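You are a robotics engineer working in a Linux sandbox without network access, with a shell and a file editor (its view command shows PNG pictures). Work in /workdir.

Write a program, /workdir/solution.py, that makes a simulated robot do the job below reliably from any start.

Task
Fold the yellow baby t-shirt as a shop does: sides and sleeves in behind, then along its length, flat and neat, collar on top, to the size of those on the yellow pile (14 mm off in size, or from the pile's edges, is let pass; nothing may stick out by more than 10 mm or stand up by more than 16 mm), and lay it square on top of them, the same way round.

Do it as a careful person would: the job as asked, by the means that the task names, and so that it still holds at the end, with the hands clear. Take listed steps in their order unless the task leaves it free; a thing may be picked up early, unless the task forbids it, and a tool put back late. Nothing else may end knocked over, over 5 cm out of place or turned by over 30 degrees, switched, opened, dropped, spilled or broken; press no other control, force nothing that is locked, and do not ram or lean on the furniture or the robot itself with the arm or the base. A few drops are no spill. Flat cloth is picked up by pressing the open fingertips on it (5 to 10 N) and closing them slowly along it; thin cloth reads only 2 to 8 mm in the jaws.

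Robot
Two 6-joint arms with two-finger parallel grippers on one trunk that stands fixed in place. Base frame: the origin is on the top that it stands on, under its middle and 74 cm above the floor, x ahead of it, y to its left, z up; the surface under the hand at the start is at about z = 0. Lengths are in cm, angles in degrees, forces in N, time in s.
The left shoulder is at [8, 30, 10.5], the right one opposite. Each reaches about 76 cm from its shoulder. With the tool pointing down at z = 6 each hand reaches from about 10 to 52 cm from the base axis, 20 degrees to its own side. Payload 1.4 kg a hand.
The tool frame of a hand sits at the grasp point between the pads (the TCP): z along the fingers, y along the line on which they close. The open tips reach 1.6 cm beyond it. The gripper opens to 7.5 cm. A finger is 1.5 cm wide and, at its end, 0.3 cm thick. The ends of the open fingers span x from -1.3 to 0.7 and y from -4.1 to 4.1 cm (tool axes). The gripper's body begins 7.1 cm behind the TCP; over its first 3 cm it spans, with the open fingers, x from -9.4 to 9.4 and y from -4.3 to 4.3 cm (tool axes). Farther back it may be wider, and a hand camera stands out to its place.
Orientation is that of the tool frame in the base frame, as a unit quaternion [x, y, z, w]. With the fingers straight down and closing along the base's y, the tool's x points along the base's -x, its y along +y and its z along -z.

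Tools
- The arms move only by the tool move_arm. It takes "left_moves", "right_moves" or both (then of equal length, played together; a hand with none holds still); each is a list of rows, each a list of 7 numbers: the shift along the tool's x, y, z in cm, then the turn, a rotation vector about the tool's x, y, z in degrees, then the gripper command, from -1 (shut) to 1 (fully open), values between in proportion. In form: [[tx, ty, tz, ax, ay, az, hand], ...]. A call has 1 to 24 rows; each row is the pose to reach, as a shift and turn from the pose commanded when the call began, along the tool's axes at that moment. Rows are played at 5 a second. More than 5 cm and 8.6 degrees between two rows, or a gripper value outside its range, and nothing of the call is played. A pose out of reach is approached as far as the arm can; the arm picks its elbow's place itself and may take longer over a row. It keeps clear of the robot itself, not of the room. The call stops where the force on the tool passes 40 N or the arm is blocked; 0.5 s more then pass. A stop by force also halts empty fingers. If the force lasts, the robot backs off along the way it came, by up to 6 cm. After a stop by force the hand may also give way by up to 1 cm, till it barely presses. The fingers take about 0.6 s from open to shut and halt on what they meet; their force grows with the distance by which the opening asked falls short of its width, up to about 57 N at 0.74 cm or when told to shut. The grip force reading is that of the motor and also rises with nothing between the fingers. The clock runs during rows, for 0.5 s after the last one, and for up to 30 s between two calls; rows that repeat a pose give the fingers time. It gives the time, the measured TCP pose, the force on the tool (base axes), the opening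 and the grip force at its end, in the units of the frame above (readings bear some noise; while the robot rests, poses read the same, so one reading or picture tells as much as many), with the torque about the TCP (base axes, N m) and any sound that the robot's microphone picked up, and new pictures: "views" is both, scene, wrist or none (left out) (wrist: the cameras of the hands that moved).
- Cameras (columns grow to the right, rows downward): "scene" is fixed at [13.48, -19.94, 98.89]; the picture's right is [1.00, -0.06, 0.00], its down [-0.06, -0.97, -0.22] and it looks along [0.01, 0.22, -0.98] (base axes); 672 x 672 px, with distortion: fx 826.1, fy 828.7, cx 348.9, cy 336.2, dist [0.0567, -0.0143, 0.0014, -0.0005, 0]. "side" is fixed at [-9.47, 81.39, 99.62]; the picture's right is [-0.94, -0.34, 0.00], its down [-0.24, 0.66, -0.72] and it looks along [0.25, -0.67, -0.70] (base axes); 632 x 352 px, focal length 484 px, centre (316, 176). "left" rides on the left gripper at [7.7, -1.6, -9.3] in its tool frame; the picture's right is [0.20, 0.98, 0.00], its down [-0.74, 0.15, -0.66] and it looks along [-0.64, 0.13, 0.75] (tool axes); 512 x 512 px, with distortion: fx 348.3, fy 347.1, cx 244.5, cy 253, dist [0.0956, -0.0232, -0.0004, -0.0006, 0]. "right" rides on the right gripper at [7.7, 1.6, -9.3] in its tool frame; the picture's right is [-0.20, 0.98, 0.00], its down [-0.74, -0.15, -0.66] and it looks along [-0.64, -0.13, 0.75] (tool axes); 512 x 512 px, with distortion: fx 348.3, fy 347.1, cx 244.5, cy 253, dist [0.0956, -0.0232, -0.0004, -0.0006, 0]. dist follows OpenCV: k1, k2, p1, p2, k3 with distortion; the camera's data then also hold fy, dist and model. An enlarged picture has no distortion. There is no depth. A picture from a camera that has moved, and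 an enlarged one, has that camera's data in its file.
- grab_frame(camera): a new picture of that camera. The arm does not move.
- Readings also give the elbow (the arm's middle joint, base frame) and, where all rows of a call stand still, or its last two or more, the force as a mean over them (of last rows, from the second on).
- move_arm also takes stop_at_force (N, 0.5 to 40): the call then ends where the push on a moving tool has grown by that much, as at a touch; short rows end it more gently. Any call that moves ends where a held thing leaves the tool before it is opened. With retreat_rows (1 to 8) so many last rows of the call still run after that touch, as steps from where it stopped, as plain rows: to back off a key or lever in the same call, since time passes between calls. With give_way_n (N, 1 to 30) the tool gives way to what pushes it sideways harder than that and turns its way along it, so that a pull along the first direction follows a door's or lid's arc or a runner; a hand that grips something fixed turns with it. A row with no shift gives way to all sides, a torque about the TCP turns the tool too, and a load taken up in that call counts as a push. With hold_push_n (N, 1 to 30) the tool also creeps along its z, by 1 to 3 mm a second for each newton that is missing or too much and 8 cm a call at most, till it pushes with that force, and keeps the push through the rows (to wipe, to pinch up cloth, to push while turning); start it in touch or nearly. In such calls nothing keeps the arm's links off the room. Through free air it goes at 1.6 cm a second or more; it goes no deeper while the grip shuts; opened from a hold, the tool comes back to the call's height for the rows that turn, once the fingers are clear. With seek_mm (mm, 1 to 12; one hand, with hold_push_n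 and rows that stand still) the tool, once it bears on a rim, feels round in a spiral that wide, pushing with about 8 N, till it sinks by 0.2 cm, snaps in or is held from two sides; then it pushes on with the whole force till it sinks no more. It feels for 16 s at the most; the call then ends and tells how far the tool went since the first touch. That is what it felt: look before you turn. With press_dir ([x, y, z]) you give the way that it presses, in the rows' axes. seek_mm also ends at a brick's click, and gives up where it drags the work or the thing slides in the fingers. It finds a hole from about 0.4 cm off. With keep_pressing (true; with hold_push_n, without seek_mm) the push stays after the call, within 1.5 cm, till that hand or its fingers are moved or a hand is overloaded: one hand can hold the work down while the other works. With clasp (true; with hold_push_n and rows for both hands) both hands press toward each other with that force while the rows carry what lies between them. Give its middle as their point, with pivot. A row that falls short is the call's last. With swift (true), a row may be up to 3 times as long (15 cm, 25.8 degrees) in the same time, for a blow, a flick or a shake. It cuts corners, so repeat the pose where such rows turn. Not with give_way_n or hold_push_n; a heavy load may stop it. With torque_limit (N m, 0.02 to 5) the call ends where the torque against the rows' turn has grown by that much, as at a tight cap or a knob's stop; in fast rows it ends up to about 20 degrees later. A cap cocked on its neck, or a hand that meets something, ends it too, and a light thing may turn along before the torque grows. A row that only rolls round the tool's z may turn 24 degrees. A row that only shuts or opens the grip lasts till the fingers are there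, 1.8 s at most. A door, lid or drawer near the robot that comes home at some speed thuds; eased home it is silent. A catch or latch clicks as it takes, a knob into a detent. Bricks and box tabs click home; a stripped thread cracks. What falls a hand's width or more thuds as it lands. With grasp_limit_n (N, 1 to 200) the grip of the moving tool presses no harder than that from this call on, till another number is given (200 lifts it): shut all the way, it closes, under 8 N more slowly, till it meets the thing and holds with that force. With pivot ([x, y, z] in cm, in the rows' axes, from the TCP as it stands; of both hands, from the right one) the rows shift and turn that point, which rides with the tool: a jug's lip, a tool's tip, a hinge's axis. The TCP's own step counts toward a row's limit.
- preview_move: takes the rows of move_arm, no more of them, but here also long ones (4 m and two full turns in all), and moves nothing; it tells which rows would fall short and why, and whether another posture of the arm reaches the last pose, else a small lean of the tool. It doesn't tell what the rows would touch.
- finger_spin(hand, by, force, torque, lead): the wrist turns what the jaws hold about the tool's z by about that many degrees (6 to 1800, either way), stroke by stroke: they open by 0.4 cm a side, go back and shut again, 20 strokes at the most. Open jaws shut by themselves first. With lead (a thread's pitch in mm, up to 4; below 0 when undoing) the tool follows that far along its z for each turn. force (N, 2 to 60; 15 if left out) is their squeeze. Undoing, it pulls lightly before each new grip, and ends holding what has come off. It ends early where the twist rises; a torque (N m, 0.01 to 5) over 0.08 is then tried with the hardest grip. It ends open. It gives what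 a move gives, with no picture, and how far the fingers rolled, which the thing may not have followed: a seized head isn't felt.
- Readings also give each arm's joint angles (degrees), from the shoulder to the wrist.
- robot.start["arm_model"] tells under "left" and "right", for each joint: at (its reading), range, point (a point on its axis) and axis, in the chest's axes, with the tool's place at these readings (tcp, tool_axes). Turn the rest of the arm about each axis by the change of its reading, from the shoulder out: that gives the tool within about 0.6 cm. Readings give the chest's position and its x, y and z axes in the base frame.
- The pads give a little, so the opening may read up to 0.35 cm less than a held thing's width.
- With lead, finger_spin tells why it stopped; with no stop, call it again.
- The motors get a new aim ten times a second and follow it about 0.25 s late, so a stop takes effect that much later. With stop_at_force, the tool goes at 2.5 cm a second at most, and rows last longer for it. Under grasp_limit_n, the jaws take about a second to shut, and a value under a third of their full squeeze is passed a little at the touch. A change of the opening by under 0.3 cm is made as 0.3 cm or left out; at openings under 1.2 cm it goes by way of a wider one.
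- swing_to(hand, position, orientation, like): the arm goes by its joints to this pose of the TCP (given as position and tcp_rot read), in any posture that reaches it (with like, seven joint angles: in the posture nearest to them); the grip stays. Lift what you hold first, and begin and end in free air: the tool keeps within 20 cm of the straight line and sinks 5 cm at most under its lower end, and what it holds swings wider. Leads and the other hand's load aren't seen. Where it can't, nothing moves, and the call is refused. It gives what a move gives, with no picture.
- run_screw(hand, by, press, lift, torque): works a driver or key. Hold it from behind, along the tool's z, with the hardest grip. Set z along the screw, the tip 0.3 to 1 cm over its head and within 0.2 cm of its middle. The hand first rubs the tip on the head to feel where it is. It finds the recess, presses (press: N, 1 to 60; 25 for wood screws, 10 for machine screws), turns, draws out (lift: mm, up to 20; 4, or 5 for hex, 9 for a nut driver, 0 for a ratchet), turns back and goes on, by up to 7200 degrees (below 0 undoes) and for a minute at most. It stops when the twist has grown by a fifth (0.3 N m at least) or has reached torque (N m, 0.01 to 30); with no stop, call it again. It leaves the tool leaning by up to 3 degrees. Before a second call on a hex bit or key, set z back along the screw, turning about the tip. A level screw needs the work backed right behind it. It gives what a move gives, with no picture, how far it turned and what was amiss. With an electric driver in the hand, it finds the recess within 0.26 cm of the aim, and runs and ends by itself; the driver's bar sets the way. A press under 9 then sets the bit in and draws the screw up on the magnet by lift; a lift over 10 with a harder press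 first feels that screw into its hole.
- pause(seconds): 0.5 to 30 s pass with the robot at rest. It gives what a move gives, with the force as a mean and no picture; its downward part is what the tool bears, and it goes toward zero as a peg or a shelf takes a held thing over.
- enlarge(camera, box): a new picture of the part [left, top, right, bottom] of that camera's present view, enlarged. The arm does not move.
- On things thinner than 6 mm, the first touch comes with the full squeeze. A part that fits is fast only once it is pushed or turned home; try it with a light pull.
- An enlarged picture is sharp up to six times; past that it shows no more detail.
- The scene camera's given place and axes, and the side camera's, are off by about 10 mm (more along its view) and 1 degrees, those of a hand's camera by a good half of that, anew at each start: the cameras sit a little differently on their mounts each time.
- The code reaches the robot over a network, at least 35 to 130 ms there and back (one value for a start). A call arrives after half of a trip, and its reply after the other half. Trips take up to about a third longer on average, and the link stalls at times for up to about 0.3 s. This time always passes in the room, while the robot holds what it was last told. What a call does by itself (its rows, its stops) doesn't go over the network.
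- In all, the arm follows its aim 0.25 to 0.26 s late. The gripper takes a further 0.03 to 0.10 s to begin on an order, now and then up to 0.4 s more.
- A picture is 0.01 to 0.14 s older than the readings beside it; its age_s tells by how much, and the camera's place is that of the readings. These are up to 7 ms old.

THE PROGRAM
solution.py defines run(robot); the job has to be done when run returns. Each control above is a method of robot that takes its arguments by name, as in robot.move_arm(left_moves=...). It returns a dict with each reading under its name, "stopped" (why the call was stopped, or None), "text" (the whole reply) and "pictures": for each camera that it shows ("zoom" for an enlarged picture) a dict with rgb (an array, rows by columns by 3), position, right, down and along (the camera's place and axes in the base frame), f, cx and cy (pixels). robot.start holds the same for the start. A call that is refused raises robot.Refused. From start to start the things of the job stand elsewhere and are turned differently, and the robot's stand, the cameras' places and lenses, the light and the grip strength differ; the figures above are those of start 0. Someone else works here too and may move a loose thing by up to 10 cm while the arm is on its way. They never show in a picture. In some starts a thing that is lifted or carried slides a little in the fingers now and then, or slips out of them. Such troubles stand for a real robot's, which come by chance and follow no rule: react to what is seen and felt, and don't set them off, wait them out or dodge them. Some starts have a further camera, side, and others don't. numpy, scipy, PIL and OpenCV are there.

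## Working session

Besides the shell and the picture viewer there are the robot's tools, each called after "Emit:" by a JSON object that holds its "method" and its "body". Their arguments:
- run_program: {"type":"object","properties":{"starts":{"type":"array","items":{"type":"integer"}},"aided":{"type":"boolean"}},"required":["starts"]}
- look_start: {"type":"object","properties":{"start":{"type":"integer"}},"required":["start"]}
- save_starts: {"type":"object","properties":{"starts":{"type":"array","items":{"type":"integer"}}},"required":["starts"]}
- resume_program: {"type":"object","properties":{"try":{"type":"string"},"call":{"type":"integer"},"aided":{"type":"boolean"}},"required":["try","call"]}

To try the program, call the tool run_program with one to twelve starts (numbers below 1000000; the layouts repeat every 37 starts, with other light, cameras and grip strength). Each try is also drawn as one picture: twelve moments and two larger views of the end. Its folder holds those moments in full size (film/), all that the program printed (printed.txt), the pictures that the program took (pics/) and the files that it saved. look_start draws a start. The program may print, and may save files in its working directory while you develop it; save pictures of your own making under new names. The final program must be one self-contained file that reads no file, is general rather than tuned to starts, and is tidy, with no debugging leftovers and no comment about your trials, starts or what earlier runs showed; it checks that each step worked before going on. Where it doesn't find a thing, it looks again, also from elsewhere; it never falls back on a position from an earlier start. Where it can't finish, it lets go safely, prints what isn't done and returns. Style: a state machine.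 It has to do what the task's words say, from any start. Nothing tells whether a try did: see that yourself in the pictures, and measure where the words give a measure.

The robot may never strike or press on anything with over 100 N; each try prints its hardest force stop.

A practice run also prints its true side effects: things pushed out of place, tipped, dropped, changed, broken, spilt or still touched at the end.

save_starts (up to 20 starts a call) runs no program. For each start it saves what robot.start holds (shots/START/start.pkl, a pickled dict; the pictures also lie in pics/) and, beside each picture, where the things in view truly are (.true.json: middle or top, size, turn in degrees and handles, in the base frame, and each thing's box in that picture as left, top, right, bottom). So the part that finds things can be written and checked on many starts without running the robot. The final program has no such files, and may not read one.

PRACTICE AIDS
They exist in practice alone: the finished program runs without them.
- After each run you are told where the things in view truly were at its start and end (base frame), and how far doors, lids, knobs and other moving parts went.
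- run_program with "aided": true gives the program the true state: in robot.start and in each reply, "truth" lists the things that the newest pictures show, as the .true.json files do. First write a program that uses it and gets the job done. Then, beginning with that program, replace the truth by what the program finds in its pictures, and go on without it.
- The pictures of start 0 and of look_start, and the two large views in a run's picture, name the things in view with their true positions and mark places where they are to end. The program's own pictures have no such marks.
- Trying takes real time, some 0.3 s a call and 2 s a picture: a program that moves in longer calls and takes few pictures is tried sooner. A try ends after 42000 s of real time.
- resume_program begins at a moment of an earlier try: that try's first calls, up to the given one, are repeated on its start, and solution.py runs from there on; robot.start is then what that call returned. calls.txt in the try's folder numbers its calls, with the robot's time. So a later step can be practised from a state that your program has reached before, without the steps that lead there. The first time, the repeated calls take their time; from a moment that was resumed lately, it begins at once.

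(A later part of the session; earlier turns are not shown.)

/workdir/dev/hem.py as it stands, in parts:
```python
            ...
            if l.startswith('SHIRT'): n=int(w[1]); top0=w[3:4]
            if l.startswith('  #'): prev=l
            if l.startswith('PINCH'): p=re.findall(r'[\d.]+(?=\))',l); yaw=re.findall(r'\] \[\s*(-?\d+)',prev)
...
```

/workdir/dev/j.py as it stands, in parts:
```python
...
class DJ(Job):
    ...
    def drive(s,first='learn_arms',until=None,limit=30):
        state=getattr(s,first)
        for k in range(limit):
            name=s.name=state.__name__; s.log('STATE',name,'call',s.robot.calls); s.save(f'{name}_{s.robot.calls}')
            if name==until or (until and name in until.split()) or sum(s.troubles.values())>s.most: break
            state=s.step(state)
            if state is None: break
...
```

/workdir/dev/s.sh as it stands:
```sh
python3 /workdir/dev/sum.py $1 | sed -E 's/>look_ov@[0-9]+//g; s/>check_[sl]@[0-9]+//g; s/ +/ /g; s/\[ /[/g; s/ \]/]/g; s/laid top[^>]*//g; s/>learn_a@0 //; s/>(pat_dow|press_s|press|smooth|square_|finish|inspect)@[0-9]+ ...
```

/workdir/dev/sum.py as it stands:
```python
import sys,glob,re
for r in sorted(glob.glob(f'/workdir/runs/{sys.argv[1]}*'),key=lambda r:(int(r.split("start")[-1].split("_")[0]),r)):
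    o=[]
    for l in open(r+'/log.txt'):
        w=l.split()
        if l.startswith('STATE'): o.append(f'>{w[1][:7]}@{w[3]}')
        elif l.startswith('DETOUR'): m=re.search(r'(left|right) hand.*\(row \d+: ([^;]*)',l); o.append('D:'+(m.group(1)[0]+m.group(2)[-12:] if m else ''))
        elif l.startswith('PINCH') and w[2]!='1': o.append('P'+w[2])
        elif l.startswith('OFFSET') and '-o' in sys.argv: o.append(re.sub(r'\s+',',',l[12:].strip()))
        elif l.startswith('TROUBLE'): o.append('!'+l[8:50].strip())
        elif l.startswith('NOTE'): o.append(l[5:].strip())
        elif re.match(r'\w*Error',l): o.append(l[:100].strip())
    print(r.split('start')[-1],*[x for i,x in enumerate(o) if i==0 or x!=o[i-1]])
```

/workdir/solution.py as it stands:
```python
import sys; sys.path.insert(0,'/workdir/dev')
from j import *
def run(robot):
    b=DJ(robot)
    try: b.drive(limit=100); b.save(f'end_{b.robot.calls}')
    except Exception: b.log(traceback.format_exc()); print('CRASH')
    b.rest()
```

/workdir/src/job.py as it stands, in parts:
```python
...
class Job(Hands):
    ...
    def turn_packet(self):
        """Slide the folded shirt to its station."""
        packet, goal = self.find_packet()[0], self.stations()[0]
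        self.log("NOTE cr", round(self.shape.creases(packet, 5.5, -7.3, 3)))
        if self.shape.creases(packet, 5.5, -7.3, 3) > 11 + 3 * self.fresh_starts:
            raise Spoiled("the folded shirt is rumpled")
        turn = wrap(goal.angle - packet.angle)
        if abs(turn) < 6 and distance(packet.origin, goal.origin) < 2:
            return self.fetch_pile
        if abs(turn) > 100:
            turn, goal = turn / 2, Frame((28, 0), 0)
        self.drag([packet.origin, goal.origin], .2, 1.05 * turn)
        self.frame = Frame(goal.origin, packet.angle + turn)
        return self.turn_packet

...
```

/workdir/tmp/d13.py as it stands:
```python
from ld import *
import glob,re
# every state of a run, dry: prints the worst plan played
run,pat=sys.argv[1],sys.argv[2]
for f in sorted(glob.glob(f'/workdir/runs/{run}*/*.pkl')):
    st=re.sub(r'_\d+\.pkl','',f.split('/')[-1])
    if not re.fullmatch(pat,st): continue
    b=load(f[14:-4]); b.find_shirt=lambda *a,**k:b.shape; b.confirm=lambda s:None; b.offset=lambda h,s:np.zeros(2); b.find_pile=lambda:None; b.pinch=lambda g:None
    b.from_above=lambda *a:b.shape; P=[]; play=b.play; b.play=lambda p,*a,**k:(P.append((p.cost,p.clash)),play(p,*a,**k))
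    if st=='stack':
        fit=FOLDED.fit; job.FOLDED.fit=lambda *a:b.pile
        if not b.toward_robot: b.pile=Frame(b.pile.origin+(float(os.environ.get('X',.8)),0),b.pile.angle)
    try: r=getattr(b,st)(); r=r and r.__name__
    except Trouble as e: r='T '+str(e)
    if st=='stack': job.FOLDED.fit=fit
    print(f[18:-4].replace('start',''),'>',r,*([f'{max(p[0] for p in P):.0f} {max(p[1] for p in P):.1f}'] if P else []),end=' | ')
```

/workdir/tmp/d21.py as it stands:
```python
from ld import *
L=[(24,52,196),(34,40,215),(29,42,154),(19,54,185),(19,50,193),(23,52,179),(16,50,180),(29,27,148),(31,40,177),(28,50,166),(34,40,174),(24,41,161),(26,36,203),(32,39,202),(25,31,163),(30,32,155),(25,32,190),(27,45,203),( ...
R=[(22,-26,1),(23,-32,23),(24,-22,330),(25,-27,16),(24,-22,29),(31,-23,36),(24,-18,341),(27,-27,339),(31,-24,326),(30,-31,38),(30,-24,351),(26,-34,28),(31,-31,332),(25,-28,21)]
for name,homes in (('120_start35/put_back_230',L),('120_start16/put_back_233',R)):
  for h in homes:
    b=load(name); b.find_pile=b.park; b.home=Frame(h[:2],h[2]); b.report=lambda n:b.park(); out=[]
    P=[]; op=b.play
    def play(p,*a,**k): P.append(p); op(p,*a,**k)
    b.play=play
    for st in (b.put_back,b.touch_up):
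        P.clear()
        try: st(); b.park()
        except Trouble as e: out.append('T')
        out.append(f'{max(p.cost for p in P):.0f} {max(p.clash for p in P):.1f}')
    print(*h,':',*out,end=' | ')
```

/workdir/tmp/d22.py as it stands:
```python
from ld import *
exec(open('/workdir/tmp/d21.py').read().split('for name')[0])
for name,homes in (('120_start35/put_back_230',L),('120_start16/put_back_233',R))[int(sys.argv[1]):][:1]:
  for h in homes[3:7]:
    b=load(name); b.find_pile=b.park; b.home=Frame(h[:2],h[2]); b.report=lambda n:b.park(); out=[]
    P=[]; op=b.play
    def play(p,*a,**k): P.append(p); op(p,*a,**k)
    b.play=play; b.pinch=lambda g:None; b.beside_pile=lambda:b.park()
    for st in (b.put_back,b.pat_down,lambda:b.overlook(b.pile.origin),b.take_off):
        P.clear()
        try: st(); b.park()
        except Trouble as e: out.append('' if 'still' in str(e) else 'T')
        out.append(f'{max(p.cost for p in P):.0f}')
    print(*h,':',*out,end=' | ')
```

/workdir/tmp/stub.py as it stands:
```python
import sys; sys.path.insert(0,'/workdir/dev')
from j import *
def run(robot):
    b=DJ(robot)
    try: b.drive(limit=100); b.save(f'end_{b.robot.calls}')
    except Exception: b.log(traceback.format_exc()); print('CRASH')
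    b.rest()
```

View /workdir/tmp/a.jpg

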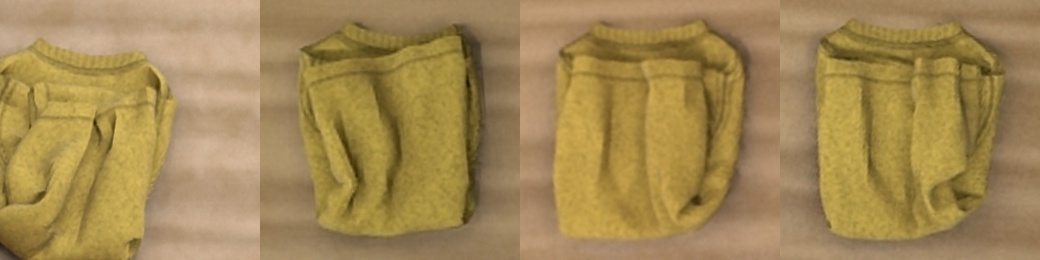

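```bash
cd /workdir && sed -i "s/if l.startswith('  #'): prev=l/if l.startswith('  #') and l.count('|')==2: prev=l/" dev/hem.py && python3 dev/hem.py 117 118 120 130
```

```text
117:1 124 p 15 1st l tuck - cr  top=2.7 0.51 0.52 yaw -1 -1 -> 3.2 
117:10 122 p 10 1st r tuck - cr  top=3.1 0.46 0.43 yaw 12 -12 -> 3.7 
117:16 128 p 10 1st l tuck l cr  top=3.0 0.18 0.37 yaw 15 -9 -> 4.4 BAD
117:29 114 p 9 1st l tuck - cr  top=2.6 0.31 0.49 yaw 16 -8 -> 3.8 
117:4 231 p 18 1st l tuck - cr  top=3.3 0.14 0.45 yaw 15 -9 -> 4.4 BAD
117:5 109 p 8 1st l tuck - cr  top=2.9 0.35 0.55 yaw -3 -3 -> 2.9 
117:6 154 p 17 1st r tuck - cr  top=3.0 0.24 0.42 yaw 0 0 -> 3.5 
118:14 143 p 13 1st l tuck l cr  top=3.0 0.19 0.27 yaw -3 -13 -> 5.2 BAD
118:16 135 p 11 1st l tuck l cr  top=2.8 0.23 0.39 yaw 4 4 -> 3.8 
118:2 124 p 9 1st r tuck - cr  top=3.2 0.36 0.46 yaw -1 -1 -> 3.5 
118:21 167 p 15 1st l tuck l cr  top=2.7 0.45 0.41 yaw 20 -4 -> 4.0 
118:25 132 p 11 1st l tuck l cr  top=2.8 0.32 0.44 yaw -2 -2 -> 4.2 BAD
118:3 122 p 11 1st l tuck l cr  top=2.7 0.34 0.36 yaw 1 1 -> 3.7 
118:32 109 p 8 1st r tuck - cr  top=3.2 0.58 0.22 yaw 7 -3 -> 4.2 BAD
118:36 150 p 18 1st l tuck - cr  top=2.4 0.32 0.36 yaw -1 -1 -> 3.8 
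118:4 125 p 9 1st r tuck - cr  top=3.0 0.32 0.42 yaw 3 3 -> 4.1 BAD
118:7 131 p 16 1st r tuck l cr  top=3.0 0.3 0.33 yaw 8 -2 -> 4.3 BAD
118:9 124 p 11 1st r tuck - cr  top=2.7 0.31 0.42 yaw 2 2 -> 3.5 
120:16 156 p 14 1st l tuck l cr 7 top=2.7 0.23 0.35 yaw -4 -4 -> 3.7 
120:2 164 p 16 1st l tuck - cr 3 top=3.2 0.34 0.34 yaw 18 -6 -> 4.4 BAD
120:2 290 p 31 1st r tuck l cr 0 top=2.4 0.18 0.36 yaw 1 -9 -> 3.7 
120:32 131 p 11 1st r tuck - cr 7 top=3.0 0.32 0.36 yaw 15 -9 -> 3.5 
120:35 161 p 19 1st l tuck l cr 0 top=2.6 0.43 0.36 yaw 12 2 -> 4.0 
120:36 150 p 13 1st r tuck - cr 3 top=2.4 0.36 0.32 yaw -1 -11 -> 4.5 BAD
120:4 145 p 12 1st l tuck l cr 0 top=2.6 0.32 0.49 yaw -1 -1 -> 4.1 BAD
120:4 307 p 34 1st l tuck l cr 1 top=3.4 0.35 0.32 yaw 14 -10 -> 3.6 
130:11 178 p 18 1st l tuck - cr 0 top=3.0 0.5 0.38 yaw 21 -3 -> 3.9 
130:13 225 p 23 1st l tuck l cr 0 top=2.7 0.33 0.33 yaw 5 -19 -> 3.0 
130:14 151 p 14 1st l tuck - cr 6 top=3.4 0.53 0.34 yaw 2 2 -> 3.9 
130:27 171 p 14 1st l tuck lr cr 23 top=3.2 0.29 0.25 yaw 11 1 -> 3.6 
130:27 422 p 44 1st l tuck - cr 0 top=3.2 0.35 0.34 yaw 19 -5 -> 3.8 
130:30 140 p 11 1st r tuck l cr 9 top=2.8 0.36 0.36 yaw 16 -8 -> 3.8 
130:34 142 p 12 1st r tuck r cr 27 top=3.0 0.55 0.29 yaw 9 -1 -> 4.7 BAD
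130:34 270 p 27 1st l tuck l cr 7 top=2.7 0.43 0.36 yaw 5 5 -> 3.7 
```

View /workdir/tmp/a.jpg

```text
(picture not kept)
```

```bash
cd /workdir && python3 - <<'E'
import sys; sys.path.insert(0,'/workdir/dev'); from ed import *
sub(D,"or sum(s.troubles.values())>s.most: break","or sum(s.troubles.values())>s.most or time.time()-s.t0>5400+700*(s.loaded or name in('stack','fetch_pile')): break")
E
cd tmp/dry && export PYTHONPATH=$PYTHONPATH:/workdir/tmp; (timeout 300 python3 ../d13.py 130 'fetch_pile' > o0.txt 2>&1 & timeout 300 python3 ../d22.py 1 > o1.txt 2>&1; wait); cat o0.txt o1.txt | sed 's/fetch_pile//g'; cd /workdir; cp tmp/stub.py solution.py; cp -r src tmp/src_131
```

```text
11/_203 >  0 -1.7 | 11/_209 > stack | 13/_255 >  1 -1.7 | 13/_261 > stack | 14/_177 >  1 -1.7 | 14/_185 > stack | 27/_200 >  2 -2.2 | 27/_205 > stack | 27/_453 >  2 -2.2 | 27/_458 > stack | 30/_165 >  0 -1.8 | 30/_169 > stack | 34/_299 >  2 -1.5 | 34/_314 > stack | 34/_331 > stack | 34/_348 > stack | 25 -27 16 : 5 1 1  2 | 24 -22 29 : 5 1 1  1 | 31 -23 36 : 5 1 1  1 | 24 -18 341 : 5 2 1  3 | 
```

Emit:
{"method": "run_program", "body": {"starts": [15,18,19,7,48,71,76,41,94,43,75,68], "aided": true}}

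```text
start 15: the program ran to its end; ended at 591 s after 219 calls; force stops 0; side effects: none; picture: runs/131_start15/film.png
truly, at the start (base frame, cm): yellow baby t-shirt middle [35.4, 10.8, 1.7], its own corners (two of the hem, then the upper outer ends) [[31.8, 8.4, 0.2], [35.9, 8.6, 0.2], [34.0, 20.9, 0.2], [42.0, 7.2, 1.2]], the middle of its top edge [32.0, 2.8, 0.3], 35% lying open; aloe sample pack middle [39.5, -39.5, 1.2], turned 94.0 degrees; rose sample pack middle [30.0, -39.5, 1.2], turned 85.0 degrees; folded baby t-shirt middle [23.9, 41.3, 5.0], turned 71.0 degrees; folded baby t-shirt middle [24.1, 43.0, 3.0], turned 72.0 degrees; folded baby t-shirt middle [23.4, 42.5, 1.0], turned 70.0 degrees; camomile sample pack middle [20.5, -39.5, 1.2], turned 92.0 degrees
truly, at the end (base frame, cm): yellow baby t-shirt middle [29.6, 0.3, 0.7], its own corners (two of the hem, then the upper outer ends) [[37.8, 3.9, 0.9], [23.4, 18.9, 0.7], [41.9, 10.8, 0.1], [21.2, -18.0, 1.6]], the middle of its top edge [38.0, -9.8, 0.6], 59% lying open; aloe sample pack middle [39.5, -39.5, 1.2], turned 94.0 degrees; rose sample pack middle [30.0, -39.5, 1.2], turned 85.0 degrees; folded baby t-shirt middle [23.9, 41.3, 5.0], turned 71.0 degrees; folded baby t-shirt middle [24.1, 43.0, 3.0], turned 72.0 degrees; folded baby t-shirt middle [23.4, 42.5, 1.0], turned 70.0 degrees; camomile sample pack middle [20.5, -39.5, 1.2], turned 92.0 degrees
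truly, parts that move: teal sample box inner wall turns from 90 (shut) to 0 (open) degrees: -0 at the start, -0 to -0 on the way, -0 at the end; teal sample box wall top turns from 90 (shut) to 0 (open) degrees: -0 at the start, -0 to -0 on the way, -0 at the end; teal sample box right front ear turns from 90 (shut) to 0 (open) degrees: -0 at the start, -0 to -0 on the way, -0 at the end; teal sample box front wall turns from 90 (shut) to 0 (open) degrees: -0 at the start, -0 to -0 on the way, -0 at the end; teal sample box right side turns from 90 (shut) to 0 (open) degrees: 0 at the start, 0 to 0 on the way, 0 at the end
turn_packet: the folded shirt is rumpled

start 18: the program ran to its end; ended at 548 s after 216 calls; force stops 0; side effects: none; picture: runs/131_start18/film.png
truly, at the start (base frame, cm): yellow baby t-shirt middle [27.8, 6.1, 1.7], its own corners (two of the hem, then the upper outer ends) [[26.2, 2.1, 0.2], [29.5, 4.4, 0.2], [21.4, 13.8, 0.2], [35.4, 6.5, 1.2]], the middle of its top edge [29.3, -2.6, 0.3], 35% lying open; folded baby t-shirt middle [25.7, 36.3, 5.0], turned 113.0 degrees; folded baby t-shirt middle [25.2, 36.6, 3.0], turned 114.0 degrees; folded baby t-shirt middle [25.0, 35.6, 1.0], turned 112.0 degrees; aloe sample pack middle [39.5, -49.5, 1.2], turned 94.0 degrees; rose sample pack middle [30.0, -49.5, 1.2], turned 85.0 degrees
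truly, at the end (base frame, cm): yellow baby t-shirt middle [26.1, 37.1, 7.1], its own corners (two of the hem, then the upper outer ends) [[20.7, 32.1, 7.0], [20.6, 39.3, 6.6], [26.0, 34.5, 7.4], [21.2, 38.9, 6.9]], the middle of its top edge [17.7, 34.3, 6.3], 28% lying open; folded baby t-shirt middle [25.2, 37.4, 5.0], turned 108.0 degrees; folded baby t-shirt middle [24.7, 37.6, 3.0], turned 110.0 degrees; folded baby t-shirt middle [24.3, 36.7, 1.0], turned 107.0 degrees; aloe sample pack middle [39.5, -49.5, 1.2], turned 94.0 degrees; rose sample pack middle [30.0, -49.5, 1.2], turned 85.0 degrees

start 19: the program ran to its end; ended at 643 s after 245 calls; force stops 0; side effects: none; picture: runs/131_start19/film.png
truly, at the start (base frame, cm): yellow baby t-shirt middle [26.4, 3.5, 1.7], its own corners (two of the hem, then the upper outer ends) [[23.5, 0.3, 0.2], [27.5, 1.4, 0.2], [22.8, 13.0, 0.2], [33.7, 1.5, 1.2]], the middle of its top edge [25.0, -5.1, 0.3], 35% lying open; folded baby t-shirt middle [31.6, 39.1, 5.0], turned 112.0 degrees; folded baby t-shirt middle [31.2, 39.3, 3.0], turned 113.0 degrees; folded baby t-shirt middle [30.9, 38.4, 1.0], turned 111.0 degrees; aloe sample pack middle [39.5, -44.5, 1.2], turned 94.0 degrees; rose sample pack middle [30.0, -44.5, 1.2], turned 85.0 degrees
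truly, at the end (base frame, cm): yellow baby t-shirt middle [31.1, 40.4, 7.1], its own corners (two of the hem, then the upper outer ends) [[25.9, 35.0, 6.5], [26.7, 43.0, 6.6], [29.2, 35.9, 6.8], [26.0, 41.6, 7.0]], the middle of its top edge [22.4, 37.0, 6.2], 29% lying open; folded baby t-shirt middle [29.9, 40.8, 5.0], turned 110.0 degrees; folded baby t-shirt middle [29.4, 41.0, 3.0], turned 111.0 degrees; aloe sample pack middle [39.5, -44.5, 1.2], turned 94.0 degrees; folded baby t-shirt middle [29.0, 40.2, 1.0], turned 108.0 degrees; rose sample pack middle [30.0, -44.5, 1.2], turned 85.0 degrees

start 7: the program ran to its end; ended at 608 s after 228 calls; force stops 0; side effects: none; picture: runs/131_start7/film.png
truly, at the start (base frame, cm): yellow baby t-shirt middle [26.4, 19.8, 1.7], its own corners (two of the hem, then the upper outer ends) [[25.0, 15.7, 0.2], [28.2, 18.3, 0.2], [19.3, 27.1, 0.2], [33.9, 20.8, 1.2]], the middle of its top edge [28.5, 11.3, 0.3], 35% lying open; aloe sample pack middle [34.5, -34.5, 1.2], turned 94.0 degrees; rose sample pack middle [25.0, -34.5, 1.2], turned 85.0 degrees; camomile sample pack middle [15.5, -34.5, 1.2], turned 92.0 degrees; folded baby t-shirt middle [19.2, 50.3, 5.0], turned 103.0 degrees; folded baby t-shirt middle [18.8, 50.5, 3.0], turned 105.0 degrees; folded baby t-shirt middle [18.4, 49.7, 1.0], turned 102.0 degrees
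truly, at the end (base frame, cm): yellow baby t-shirt middle [27.8, 0.9, 0.6], its own corners (two of the hem, then the upper outer ends) [[24.0, -18.9, 0.2], [36.1, 2.1, 1.7], [24.2, 20.5, 0.1], [39.7, -11.9, 0.6]], the middle of its top edge [37.5, 8.4, 0.2], 59% lying open; aloe sample pack middle [34.5, -34.5, 1.2], turned 94.0 degrees; rose sample pack middle [25.0, -34.5, 1.2], turned 85.0 degrees; camomile sample pack middle [15.5, -34.5, 1.2], turned 92.0 degrees; folded baby t-shirt middle [19.2, 51.3, 5.0], turned 104.0 degrees; folded baby t-shirt middle [18.8, 51.5, 3.0], turned 105.0 degrees; folded baby t-shirt middle [18.4, 50.8, 1.0], turned 102.0 degrees
square_up: the shirt does not lie square on the pile

start 48: the program ran to its end; ended at 560 s after 205 calls; force stops 0; side effects: none; picture: runs/131_start48/film.png
truly, at the start (base frame, cm): yellow baby t-shirt middle [24.3, 9.9, 1.7], its own corners (two of the hem, then the upper outer ends) [[22.5, 6.0, 0.2], [26.0, 8.3, 0.2], [18.0, 17.9, 0.2], [31.8, 10.2, 1.2]], the middle of its top edge [25.5, 1.3, 0.3], 35% lying open; folded baby t-shirt middle [31.4, 39.5, 5.0], turned 87.0 degrees; aloe sample pack middle [39.5, -39.5, 1.2], turned 94.0 degrees; folded baby t-shirt middle [31.3, 40.5, 3.0], turned 88.0 degrees; folded baby t-shirt middle [30.7, 40.1, 1.0], turned 85.0 degrees; rose sample pack middle [30.0, -39.5, 1.2], turned 85.0 degrees; camomile sample pack middle [20.5, -39.5, 1.2], turned 92.0 degrees; teal sample box front wall middle [30.0, -58.7, 0.2], turned to -0.0 degrees (shut 90.0, open 0.0); teal sample box middle [30.0, -69.8, 0.2], turned -180.0 degrees
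truly, at the end (base frame, cm): yellow baby t-shirt middle [25.1, 1.4, 1.3], its own corners (two of the hem, then the upper outer ends) [[22.8, -19.0, 1.2], [32.5, -1.8, 1.1], [18.8, 13.3, 0.1], [37.7, -2.8, 0.8]], the middle of its top edge [24.3, 11.6, 0.2], 38% lying open; folded baby t-shirt middle [31.4, 39.5, 5.0], turned 87.0 degrees; aloe sample pack middle [39.5, -39.5, 1.2], turned 94.0 degrees; folded baby t-shirt middle [31.3, 40.5, 3.0], turned 88.0 degrees; folded baby t-shirt middle [30.7, 40.1, 1.0], turned 85.0 degrees; rose sample pack middle [30.0, -39.5, 1.2], turned 85.0 degrees; camomile sample pack middle [20.5, -39.5, 1.2], turned 92.0 degrees; teal sample box middle [30.0, -69.8, 0.2], turned -180.0 degrees
truly, parts that move: teal sample box front wall turns from 90 (shut) to 0 (open) degrees: -0 at the start, -0 to -0 on the way, -0 at the end; teal sample box right side turns from 90 (shut) to 0 (open) degrees: 0 at the start, 0 to 0 on the way, 0 at the end; teal sample box right front ear turns from 90 (shut) to 0 (open) degrees: -0 at the start, -0 to -0 on the way, -0 at the end; teal sample box inner wall turns from 90 (shut) to 0 (open) degrees: -0 at the start, -0 to -0 on the way, -0 at the end; teal sample box wall top turns from 90 (shut) to 0 (open) degrees: -0 at the start, -0 to -0 on the way, -0 at the end; teal sample box left front ear turns from 90 (shut) to 0 (open) degrees: -0 at the start, -0 to -0 on the way, -0 at the end
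turn_packet: the folded shirt is rumpled

start 71: the program ran to its end; ended at 583 s after 221 calls; force stops 0; side effects: none; picture: runs/131_start71/film.png
truly, at the start (base frame, cm): yellow baby t-shirt middle [20.5, -4.1, 1.7], its own corners (two of the hem, then the upper outer ends) [[22.9, -0.5, 0.2], [19.1, -2.2, 0.2], [25.4, -13.0, 0.2], [13.0, -3.1, 1.2]], the middle of its top edge [20.7, 4.6, 0.3], 35% lying open; folded baby t-shirt middle [25.3, -27.9, 5.0], turned -69.0 degrees; folded baby t-shirt middle [25.8, -28.1, 3.0], turned -68.0 degrees; folded baby t-shirt middle [26.1, -27.3, 1.0], turned -70.0 degrees
truly, at the end (base frame, cm): yellow baby t-shirt middle [25.3, -28.1, 7.2], its own corners (two of the hem, then the upper outer ends) [[30.2, -22.9, 6.9], [32.3, -29.2, 6.4], [27.8, -24.4, 7.3], [29.2, -27.9, 7.2]], the middle of its top edge [33.9, -25.6, 6.2], 27% lying open; folded baby t-shirt middle [26.1, -28.5, 5.0], turned -68.0 degrees; folded baby t-shirt middle [26.5, -28.6, 3.0], turned -67.0 degrees; folded baby t-shirt middle [27.0, -27.7, 1.0], turned -70.0 degrees
truly, parts that move: teal sample box right front ear turns from 90 (shut) to 0 (open) degrees: -0 at the start, -0 to -0 on the way, -0 at the end; teal sample box right side turns from 90 (shut) to 0 (open) degrees: 0 at the start, 0 to 0 on the way, 0 at the end; teal sample box inner wall turns from 90 (shut) to 0 (open) degrees: -0 at the start, -0 to -0 on the way, -0 at the end; teal sample box front wall turns from 90 (shut) to 0 (open) degrees: -0 at the start, -0 to -0 on the way, -0 at the end; teal sample box left front ear turns from 90 (shut) to 0 (open) degrees: -0 at the start, -0 to -0 on the way, -0 at the end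; teal sample box left side turns from 90 (shut) to 0 (open) degrees: 0 at the start, 0 to 0 on the way, 0 at the end

start 76: the program ran to its end; ended at 618 s after 231 calls; force stops 0; side effects: none; picture: runs/131_start76/film.png
truly, at the start (base frame, cm): yellow baby t-shirt middle [17.6, 3.3, 1.7], its own corners (two of the hem, then the upper outer ends) [[20.8, 6.2, 0.2], [16.8, 5.5, 0.2], [20.2, -6.5, 0.2], [10.6, 6.1, 1.2]], the middle of its top edge [20.0, 11.7, 0.3], 35% lying open; folded baby t-shirt middle [23.2, -32.2, 5.0], turned -67.0 degrees; folded baby t-shirt middle [23.6, -32.5, 3.0], turned -66.0 degrees; folded baby t-shirt middle [23.9, -31.6, 1.0], turned -68.0 degrees; camomile sample pack middle [24.5, 54.5, 1.2], turned -88.0 degrees; rose sample pack middle [15.0, 54.5, 1.2], turned -95.0 degrees; aloe sample pack middle [5.5, 54.5, 1.2], turned -86.0 degrees
truly, at the end (base frame, cm): yellow baby t-shirt middle [22.8, -30.7, 7.1], its own corners (two of the hem, then the upper outer ends) [[27.2, -27.0, 6.6], [28.8, -28.1, 7.0], [23.9, -25.4, 7.0], [28.5, -31.6, 7.4]], the middle of its top edge [31.5, -29.9, 6.6], 28% lying open; folded baby t-shirt middle [23.2, -29.9, 5.0], turned -66.0 degrees; folded baby t-shirt middle [24.1, -29.1, 1.0], turned -68.0 degrees; camomile sample pack middle [24.5, 54.5, 1.2], turned -88.0 degrees; rose sample pack middle [15.0, 54.5, 1.2], turned -95.0 degrees; aloe sample pack middle [5.5, 54.5, 1.2], turned -86.0 degrees
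truly, parts that move: teal sample box inner wall turns from 90 (shut) to 0 (open) degrees: -0 at the start, -0 to -0 on the way, -0 at the end; teal sample box wall top turns from 90 (shut) to 0 (open) degrees: -0 at the start, -0 to -0 on the way, -0 at the end; teal sample box front wall turns from 90 (shut) to 0 (open) degrees: -0 at the start, -0 to -0 on the way, -0 at the end; teal sample box left front ear turns from 90 (shut) to 0 (open) degrees: -0 at the start, -0 to -0 on the way, -0 at the end; teal sample box right front ear turns from 90 (shut) to 0 (open) degrees: -0 at the start, -0 to -0 on the way, -0 at the end; teal sample box left side turns from 90 (shut) to 0 (open) degrees: 0 at the start, 0 to 0 on the way, 0 at the end; teal sample box right side turns from 90 (shut) to 0 (open) degrees: 0 at the start, 0 to 0 on the way, 0 at the end

start 41: the program ran to its end; ended at 201 s after 123 calls; force stops 0; side effects: none; picture: runs/131_start41/film.png
truly, at the start (base frame, cm): yellow baby t-shirt middle [19.4, -1.1, 1.7], its own corners (two of the hem, then the upper outer ends) [[20.6, 3.1, 0.2], [17.5, 0.3, 0.2], [26.6, -8.2, 0.2], [11.9, -2.3, 1.2]], the middle of its top edge [17.0, 7.4, 0.3], 35% lying open; folded baby t-shirt middle [24.2, -21.5, 5.0], turned -120.0 degrees; folded baby t-shirt middle [23.9, -22.5, 3.0], turned -119.0 degrees; folded baby t-shirt middle [24.7, -22.1, 1.0], turned -122.0 degrees; rose sample pack middle [15.0, 54.5, 1.2], turned -95.0 degrees; aloe sample pack middle [5.5, 54.5, 1.2], turned -86.0 degrees
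truly, at the end (base frame, cm): yellow baby t-shirt middle [19.4, -1.1, 1.7], its own corners (two of the hem, then the upper outer ends) [[20.6, 3.1, 0.2], [17.5, 0.3, 0.2], [26.6, -8.2, 0.2], [11.9, -2.3, 1.2]], the middle of its top edge [17.0, 7.4, 0.3], 35% lying open; folded baby t-shirt middle [24.2, -21.5, 5.0], turned -120.0 degrees; folded baby t-shirt middle [23.9, -22.5, 3.0], turned -119.0 degrees; folded baby t-shirt middle [24.7, -22.1, 1.0], turned -122.0 degrees; rose sample pack middle [15.0, 54.5, 1.2], turned -95.0 degrees
truly, parts that move: teal sample box inner wall turns from 90 (shut) to 0 (open) degrees: -0 at the start, -0 to -0 on the way, -0 at the end; teal sample box wall top turns from 90 (shut) to 0 (open) degrees: -0 at the start, -0 to -0 on the way, -0 at the end; teal sample box front wall turns from 90 (shut) to 0 (open) degrees: -0 at the start, -0 to -0 on the way, -0 at the end; teal sample box left front ear turns from 90 (shut) to 0 (open) degrees: -0 at the start, -0 to -0 on the way, -0 at the end; teal sample box right front ear turns from 90 (shut) to 0 (open) degrees: -0 at the start, -0 to -0 on the way, -0 at the end; teal sample box left side turns from 90 (shut) to 0 (open) degrees: 0 at the start, 0 to 0 on the way, 0 at the end; teal sample box right side turns from 90 (shut) to 0 (open) degrees: 0 at the start, 0 to 0 on the way, 0 at the end
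learn_arms: the left fingertips are not seen
learn_arms: the left fingertips are not seen
learn_arms: the left fingertips are not seen
learn_arms: the left fingertips are not seen
Not done: the shirt does not lie folded and square on the pile.

start 94: the program ran to its end; ended at 798 s after 304 calls; force stops 0; side effects: tee pile was pushed out of place; picture: runs/131_start94/film.png
truly, at the start (base frame, cm): yellow baby t-shirt middle [20.2, 13.7, 1.7], its own corners (two of the hem, then the upper outer ends) [[20.9, 18.0, 0.2], [18.2, 14.9, 0.2], [28.3, 7.6, 0.2], [13.0, 11.5, 1.2]], the middle of its top edge [16.8, 21.8, 0.3], 35% lying open; folded baby t-shirt middle [23.5, -17.6, 5.0], turned -109.0 degrees; folded baby t-shirt middle [23.4, -19.2, 3.0], turned -108.0 degrees; folded baby t-shirt middle [24.1, -18.7, 1.0], turned -111.0 degrees
truly, at the end (base frame, cm): yellow baby t-shirt middle [37.8, 1.1, 7.3], its own corners (two of the hem, then the upper outer ends) [[42.9, 3.8, 7.1], [43.7, -3.7, 6.6], [41.8, 4.9, 7.5], [39.9, -1.6, 7.6]], the middle of its top edge [46.7, 1.3, 7.5], 27% lying open; folded baby t-shirt middle [38.2, 0.9, 5.0], turned -90.0 degrees; folded baby t-shirt middle [38.6, 0.2, 3.0], turned -88.0 degrees; folded baby t-shirt middle [38.9, 0.7, 1.0], turned -91.0 degrees
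truly, parts that move: teal sample box inner wall turns from 90 (shut) to 0 (open) degrees: -0 at the start, -0 to -0 on the way, -0 at the end; teal sample box front wall turns from 90 (shut) to 0 (open) degrees: -0 at the start, -0 to -0 on the way, -0 at the end

start 43: the program ran to its end; ended at 643 s after 257 calls; force stops 0; side effects: none; picture: runs/131_start43/film.png
truly, at the start (base frame, cm): yellow baby t-shirt middle [23.7, 16.8, 1.7], its own corners (two of the hem, then the upper outer ends) [[20.3, 14.1, 0.2], [24.4, 14.6, 0.2], [21.6, 26.8, 0.2], [30.5, 13.6, 1.2]], the middle of its top edge [20.8, 8.5, 0.3], 34% lying open; aloe sample pack middle [39.5, -34.5, 1.2], turned 94.0 degrees; rose sample pack middle [30.0, -34.5, 1.2], turned 85.0 degrees; camomile sample pack middle [20.5, -34.5, 1.2], turned 92.0 degrees; teal sample box inner wall middle [30.0, -48.2, 0.2], turned to -0.0 degrees (shut 90.0, open 0.0); teal sample box wall top middle [30.0, -50.9, 0.2], turned to -0.0 degrees (shut 90.0, open 0.0); teal sample box front wall middle [30.0, -53.7, 0.2], turned to -0.0 degrees (shut 90.0, open 0.0); folded baby t-shirt middle [19.3, 54.0, 5.0], turned 95.0 degrees; folded baby t-shirt middle [18.8, 54.3, 3.0], turned 96.0 degrees; folded baby t-shirt middle [18.3, 53.9, 1.0], turned 94.0 degrees; teal sample box right front ear middle [17.4, -53.6, 0.2], turned to -0.0 degrees (shut 90.0, open 0.0); teal sample box right side middle [17.4, -64.8, 0.2], turned to 0.0 degrees (shut 90.0, open 0.0)
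truly, at the end (base frame, cm): yellow baby t-shirt middle [19.2, 53.3, 7.1], its own corners (two of the hem, then the upper outer ends) [[14.6, 50.2, 6.6], [12.1, 54.8, 7.3], [14.7, 49.3, 7.1], [15.3, 54.8, 8.3]], the middle of its top edge [10.6, 53.3, 6.2], 27% lying open; aloe sample pack middle [39.5, -34.5, 1.2], turned 94.0 degrees; rose sample pack middle [30.0, -34.5, 1.2], turned 85.0 degrees; camomile sample pack middle [20.5, -34.5, 1.2], turned 92.0 degrees; teal sample box inner wall middle [30.0, -48.2, 0.2], turned to -0.0 degrees (shut 90.0, open 0.0); teal sample box wall top middle [30.0, -50.9, 0.2], turned to -0.0 degrees (shut 90.0, open 0.0); teal sample box left front ear middle [42.6, -53.6, 0.2], turned to -0.0 degrees (shut 90.0, open 0.0); teal sample box front wall middle [30.0, -53.7, 0.2], turned to -0.0 degrees (shut 90.0, open 0.0); folded baby t-shirt middle [18.4, 54.1, 5.0], turned 98.0 degrees; folded baby t-shirt middle [18.0, 54.3, 3.0], turned 99.0 degrees; folded baby t-shirt middle [17.5, 53.6, 1.0], turned 97.0 degrees; teal sample box right front ear middle [17.4, -53.6, 0.2], turned to -0.0 degrees (shut 90.0, open 0.0); teal sample box right side middle [17.4, -64.8, 0.2], turned to 0.0 degrees (shut 90.0, open 0.0)
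truly, parts that move: teal sample box inner wall turns from 90 (shut) to 0 (open) degrees: -0 at the start, -0 to -0 on the way, -0 at the end; teal sample box wall top turns from 90 (shut) to 0 (open) degrees: -0 at the start, -0 to -0 on the way, -0 at the end; teal sample box front wall turns from 90 (shut) to 0 (open) degrees: -0 at the start, -0 to -0 on the way, -0 at the end; teal sample box right front ear turns from 90 (shut) to 0 (open) degrees: -0 at the start, -0 to -0 on the way, -0 at the end; teal sample box right side turns from 90 (shut) to 0 (open) degrees: 0 at the start, 0 to 0 on the way, 0 at the end; teal sample box left front ear turns from 90 (shut) to 0 (open) degrees: -0 at the start, -0 to -0 on the way, -0 at the end

start 75: the program ran to its end; ended at 806 s after 322 calls; force stops 0; side effects: tee pile was pushed out of place; picture: runs/131_start75/film.png
truly, at the start (base frame, cm): yellow baby t-shirt middle [22.8, 23.2, 1.7], its own corners (two of the hem, then the upper outer ends) [[19.9, 20.0, 0.2], [23.9, 21.1, 0.2], [19.3, 32.7, 0.2], [30.1, 21.1, 1.2]], the middle of its top edge [21.3, 14.6, 0.3], 35% lying open; aloe sample pack middle [34.5, -34.5, 1.2], turned 94.0 degrees; rose sample pack middle [25.0, -34.5, 1.2], turned 85.0 degrees; teal sample box inner wall middle [25.0, -48.2, 0.2], turned to -0.0 degrees (shut 90.0, open 0.0); camomile sample pack middle [15.5, -34.5, 1.2], turned 92.0 degrees; teal sample box wall top middle [25.0, -50.9, 0.2], turned to -0.0 degrees (shut 90.0, open 0.0); folded baby t-shirt middle [23.5, 52.0, 5.0], turned 106.0 degrees; folded baby t-shirt middle [23.1, 52.1, 3.0], turned 107.0 degrees; folded baby t-shirt middle [22.7, 51.4, 1.0], turned 105.0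 degrees; teal sample box front wall middle [25.0, -53.7, 0.2], turned to -0.0 degrees (shut 90.0, open 0.0)
truly, at the end (base frame, cm): yellow baby t-shirt middle [22.6, 51.8, 6.7], its own corners (two of the hem, then the upper outer ends) [[15.1, 46.3, 6.7], [17.4, 55.2, 7.5], [17.9, 50.6, 7.4], [19.9, 56.9, 4.6]], the middle of its top edge [17.0, 56.8, 3.7], 24% lying open; aloe sample pack middle [34.5, -34.5, 1.2], turned 94.0 degrees; rose sample pack middle [25.0, -34.5, 1.2], turned 85.0 degrees; folded baby t-shirt middle [20.4, 47.0, 5.0], turned 87.0 degrees; teal sample box inner wall middle [25.0, -48.2, 0.2], turned to -0.0 degrees (shut 90.0, open 0.0); teal sample box left front ear middle [37.6, -53.6, 0.2], turned to -0.0 degrees (shut 90.0, open 0.0); camomile sample pack middle [15.5, -34.5, 1.2], turned 92.0 degrees; folded baby t-shirt middle [20.2, 47.8, 3.0], turned 88.0 degrees; folded baby t-shirt middle [19.7, 47.2, 1.0], turned 87.0 degrees; teal sample box wall top middle [25.0, -50.9, 0.2], turned to -0.0 degrees (shut 90.0, open 0.0); teal sample box front wall middle [25.0, -53.7, 0.2], turned to -0.0 degrees (shut 90.0, open 0.0); teal sample box right front ear middle [12.4, -53.6, 0.2], turned to -0.0 degrees (shut 90.0, open 0.0)
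truly, parts that move: teal sample box inner wall turns from 90 (shut) to 0 (open) degrees: -0 at the start, -0 to -0 on the way, -0 at the end; teal sample box wall top turns from 90 (shut) to 0 (open) degrees: -0 at the start, -0 to -0 on the way, -0 at the end; teal sample box front wall turns from 90 (shut) to 0 (open) degrees: -0 at the start, -0 to -0 on the way, -0 at the end; teal sample box right front ear turns from 90 (shut) to 0 (open) degrees: -0 at the start, -0 to -0 on the way, -0 at the end; teal sample box left front ear turns from 90 (shut) to 0 (open) degrees: -0 at the start, -0 to -0 on the way, -0 at the end; teal sample box right side turns from 90 (shut) to 0 (open) degrees: 0 at the start, 0 to 0 on the way, 0 at the end; teal sample box left side turns from 90 (shut) to 0 (open) degrees: 0 at the start, 0 to 0 on the way, 0 at the end; teal sample box back wall turns from 90 (shut) to 0 (open) degrees: -0 at the start, -0 to -0 on the way, -0 at the end
put_back: the pile is not found
put_back: the pile is not found
put_back: the pile is not found
put_back: the pile is not found
Not done: the pile may be out of its place (the pile is not found).

start 68: the program ran to its end; ended at 738 s after 276 calls; force stops 0; side effects: tee pile was pushed out of place; picture: runs/131_start68/film.png
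truly, at the start (base frame, cm): yellow baby t-shirt middle [21.0, 4.8, 1.7], its own corners (two of the hem, then the upper outer ends) [[22.4, 8.9, 0.2], [19.2, 6.3, 0.2], [27.9, -2.6, 0.2], [13.5, 4.0, 1.2]], the middle of its top edge [19.0, 13.4, 0.3], 35% lying open; folded baby t-shirt middle [30.5, -24.1, 5.0], turned -99.0 degrees; folded baby t-shirt middle [30.5, -25.4, 3.0], turned -98.0 degrees; folded baby t-shirt middle [31.1, -25.1, 1.0], turned -101.0 degrees; camomile sample pack middle [24.5, 54.5, 1.2], turned -88.0 degrees; rose sample pack middle [15.0, 54.5, 1.2], turned -95.0 degrees; aloe sample pack middle [5.5, 54.5, 1.2], turned -86.0 degrees
truly, at the end (base frame, cm): yellow baby t-shirt middle [26.3, -1.9, 0.7], its own corners (two of the hem, then the upper outer ends) [[22.8, 18.7, 0.2], [27.5, 1.2, 0.2], [18.3, -19.9, 1.2], [42.8, 7.9, 0.8]], the middle of its top edge [36.0, -12.2, 0.2], 69% lying open; folded baby t-shirt middle [30.6, -34.1, 5.0], turned -100.0 degrees; folded baby t-shirt middle [30.5, -35.2, 3.0], turned -99.0 degrees; folded baby t-shirt middle [31.1, -34.8, 1.0], turned -101.0 degrees; camomile sample pack middle [24.5, 54.5, 1.2], turned -88.0 degrees; rose sample pack middle [15.0, 54.5, 1.2], turned -95.0 degrees; aloe sample pack middle [5.5, 54.5, 1.2], turned -86.0 degrees
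truly, parts that move: teal sample box inner wall turns from 90 (shut) to 0 (open) degrees: -0 at the start, -0 to -0 on the way, -0 at the end; teal sample box wall top turns from 90 (shut) to 0 (open) degrees: -0 at the start, -0 to -0 on the way, -0 at the end; teal sample box front wall turns from 90 (shut) to 0 (open) degrees: -0 at the start, -0 to -0 on the way, -0 at the end; teal sample box left front ear turns from 90 (shut) to 0 (open) degrees: -0 at the start, -0 to -0 on the way, -0 at the end; teal sample box left side turns from 90 (shut) to 0 (open) degrees: 0 at the start, 0 to 0 on the way, 0 at the end; teal sample box right side turns from 90 (shut) to 0 (open) degrees: 0 at the start, 0 to 0 on the way, 0 at the end
stack: stopped in row 5 (right hand): the arm was blocked (arm near the robot's body); the commanded pose is now the measured one
stack: stopped in row 5 (right hand): the arm was blocked (arm near the robot's body); the commanded pose is now the measured one
stack: no clear path for the arms
stack: no clear path for the arms
```

```bash
cd /workdir; wc -l src/*; bash dev/s.sh 131_start41; bash dev/s.sh 131_start75; bash dev/s.sh 131_start68
```

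```text
      0 src/__pycache__
    325 src/hands.py
      6 src/head.txt
    654 src/job.py
    479 src/motion.py
    480 src/vision.py
   1944 total
41 cal l 0 4 !the left fingertips are not seen >learn_a@31 cal l 0 4 !the left fingertips are not seen >learn_a@61 cal l 0 4 !the left fingertips are not seen >learn_a@91 cal l 0 4 !the left fingertips are not seen >give_up@121
75 >survey@53 >spread@61 >spread@68 rect 1.0 [0.8 0.6] >turn_ov@81 flat [1. 1. 1. 1.] [19.7 17.2] 895 cr 15 >draw_sl@92 flat [1. 1. 1. 1.] [20.7 19.6] 898 cr 10 >fold_si@97 r [4.1 5.5 6.5 7.6 7.7] >fold_si@106 r [5.5 6.4 7. 7.5 7.6] l [8.4 5.9 6.8 7.7 7.8] >tuck_he@115 r [5.6 6.4 7. 7.6 7.7] l [5.7 6.5 6.9 7.4 7.6]  >fold_le@128 P2  K [15.6 18.4] -3 >turn_pa@150 K [15.6 18.5] -3 cr 5 >turn_pa@156 K [15.6 18.6] -1 cr 4 >fetch_p@158 >fetch_p@167 >stack@169 K [15.6 18.5] -1 V [-0.3 0.5] 1.6 P2    square top 9.3 mid [1.4 -0.9] neck [0.5 8.1] c [-5.9,-8.0] [-5.9,7.1] [8.6,6.5] [8.0,-8.1] Q [0.4 0.] [0.3 -0.6] [0.3 -4.7] cr 0.0 >put_bac@206 >put_bac@213 >put_bac@223 >put_bac@237 !the pile is not found >put_bac@255 !the pile is not found >put_bac@272 !the pile is not found >put_bac@289 !the pile is not found >give_up@306
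68 >survey@53 >survey@59 >spread@63 >spread@69 rect 0.76 [3.5 0.7] >spread@80 rect 1.0 [0.8 0.7] >turn_ov@91 flat [1. 1. 1. 1.] [19.5 19.7] 895 cr 20 >draw_sl@103 flat [1. 1. 1. 1.] [21.1 21.1] 925 cr 11 >fold_si@108 l [5.4 6.3 7.2 7.7 7.8] >fold_si@117 l [5. 6.2 6.9 7.4 7.6] r [5.4 6. 6.8 7.8 8.1]  >fold_le@130 l [5.3 6.4 7.1 7.7 7.8] r [5.4 6.3 7.2 7.8 7.9]  >fold_le@142 P2  K [15.6 18.1] -1 >turn_pa@159 K [15.7 18.5] -1 cr 3 >turn_pa@166 K [15.6 18.5] -93 cr 2 >turn_pa@173 K [15.6 18.3] -184 cr 0 >fetch_p@175 >fetch_p@181 >stack@183 K [15.5 18.4] -184 V [-0.1 0.1] -1.2 P2 !stopped in row 5 (right hand): the arm was >turn_pa@199 K [14.8 18.3] -182 cr 0 >fetch_p@200 >stack@201 K [14.8 18.3] -183 V [-0.1 0.] -4.0 P2 !stopped in row 5 (right hand): the arm was >turn_pa@217 K [14.5 18.3] -184 cr 0 >fetch_p@218 >stack@219 K [14.5 18.2] -182 V [-0.1 0.2] -3.0 !no clear path for the arms >turn_pa@223 K [14.5 18.3] -184 cr 0 >fetch_p@224 >stack@225 K [14.5 18.2] -183 V [-0.1 0.2] -2.3 !no clear path for the arms >start_o@229 >put_bac@229 >put_bac@236 >survey@238 >survey@244 >spread@248 >spread@255 >spread@266 wc: src/__pycache__: Is a directory
```

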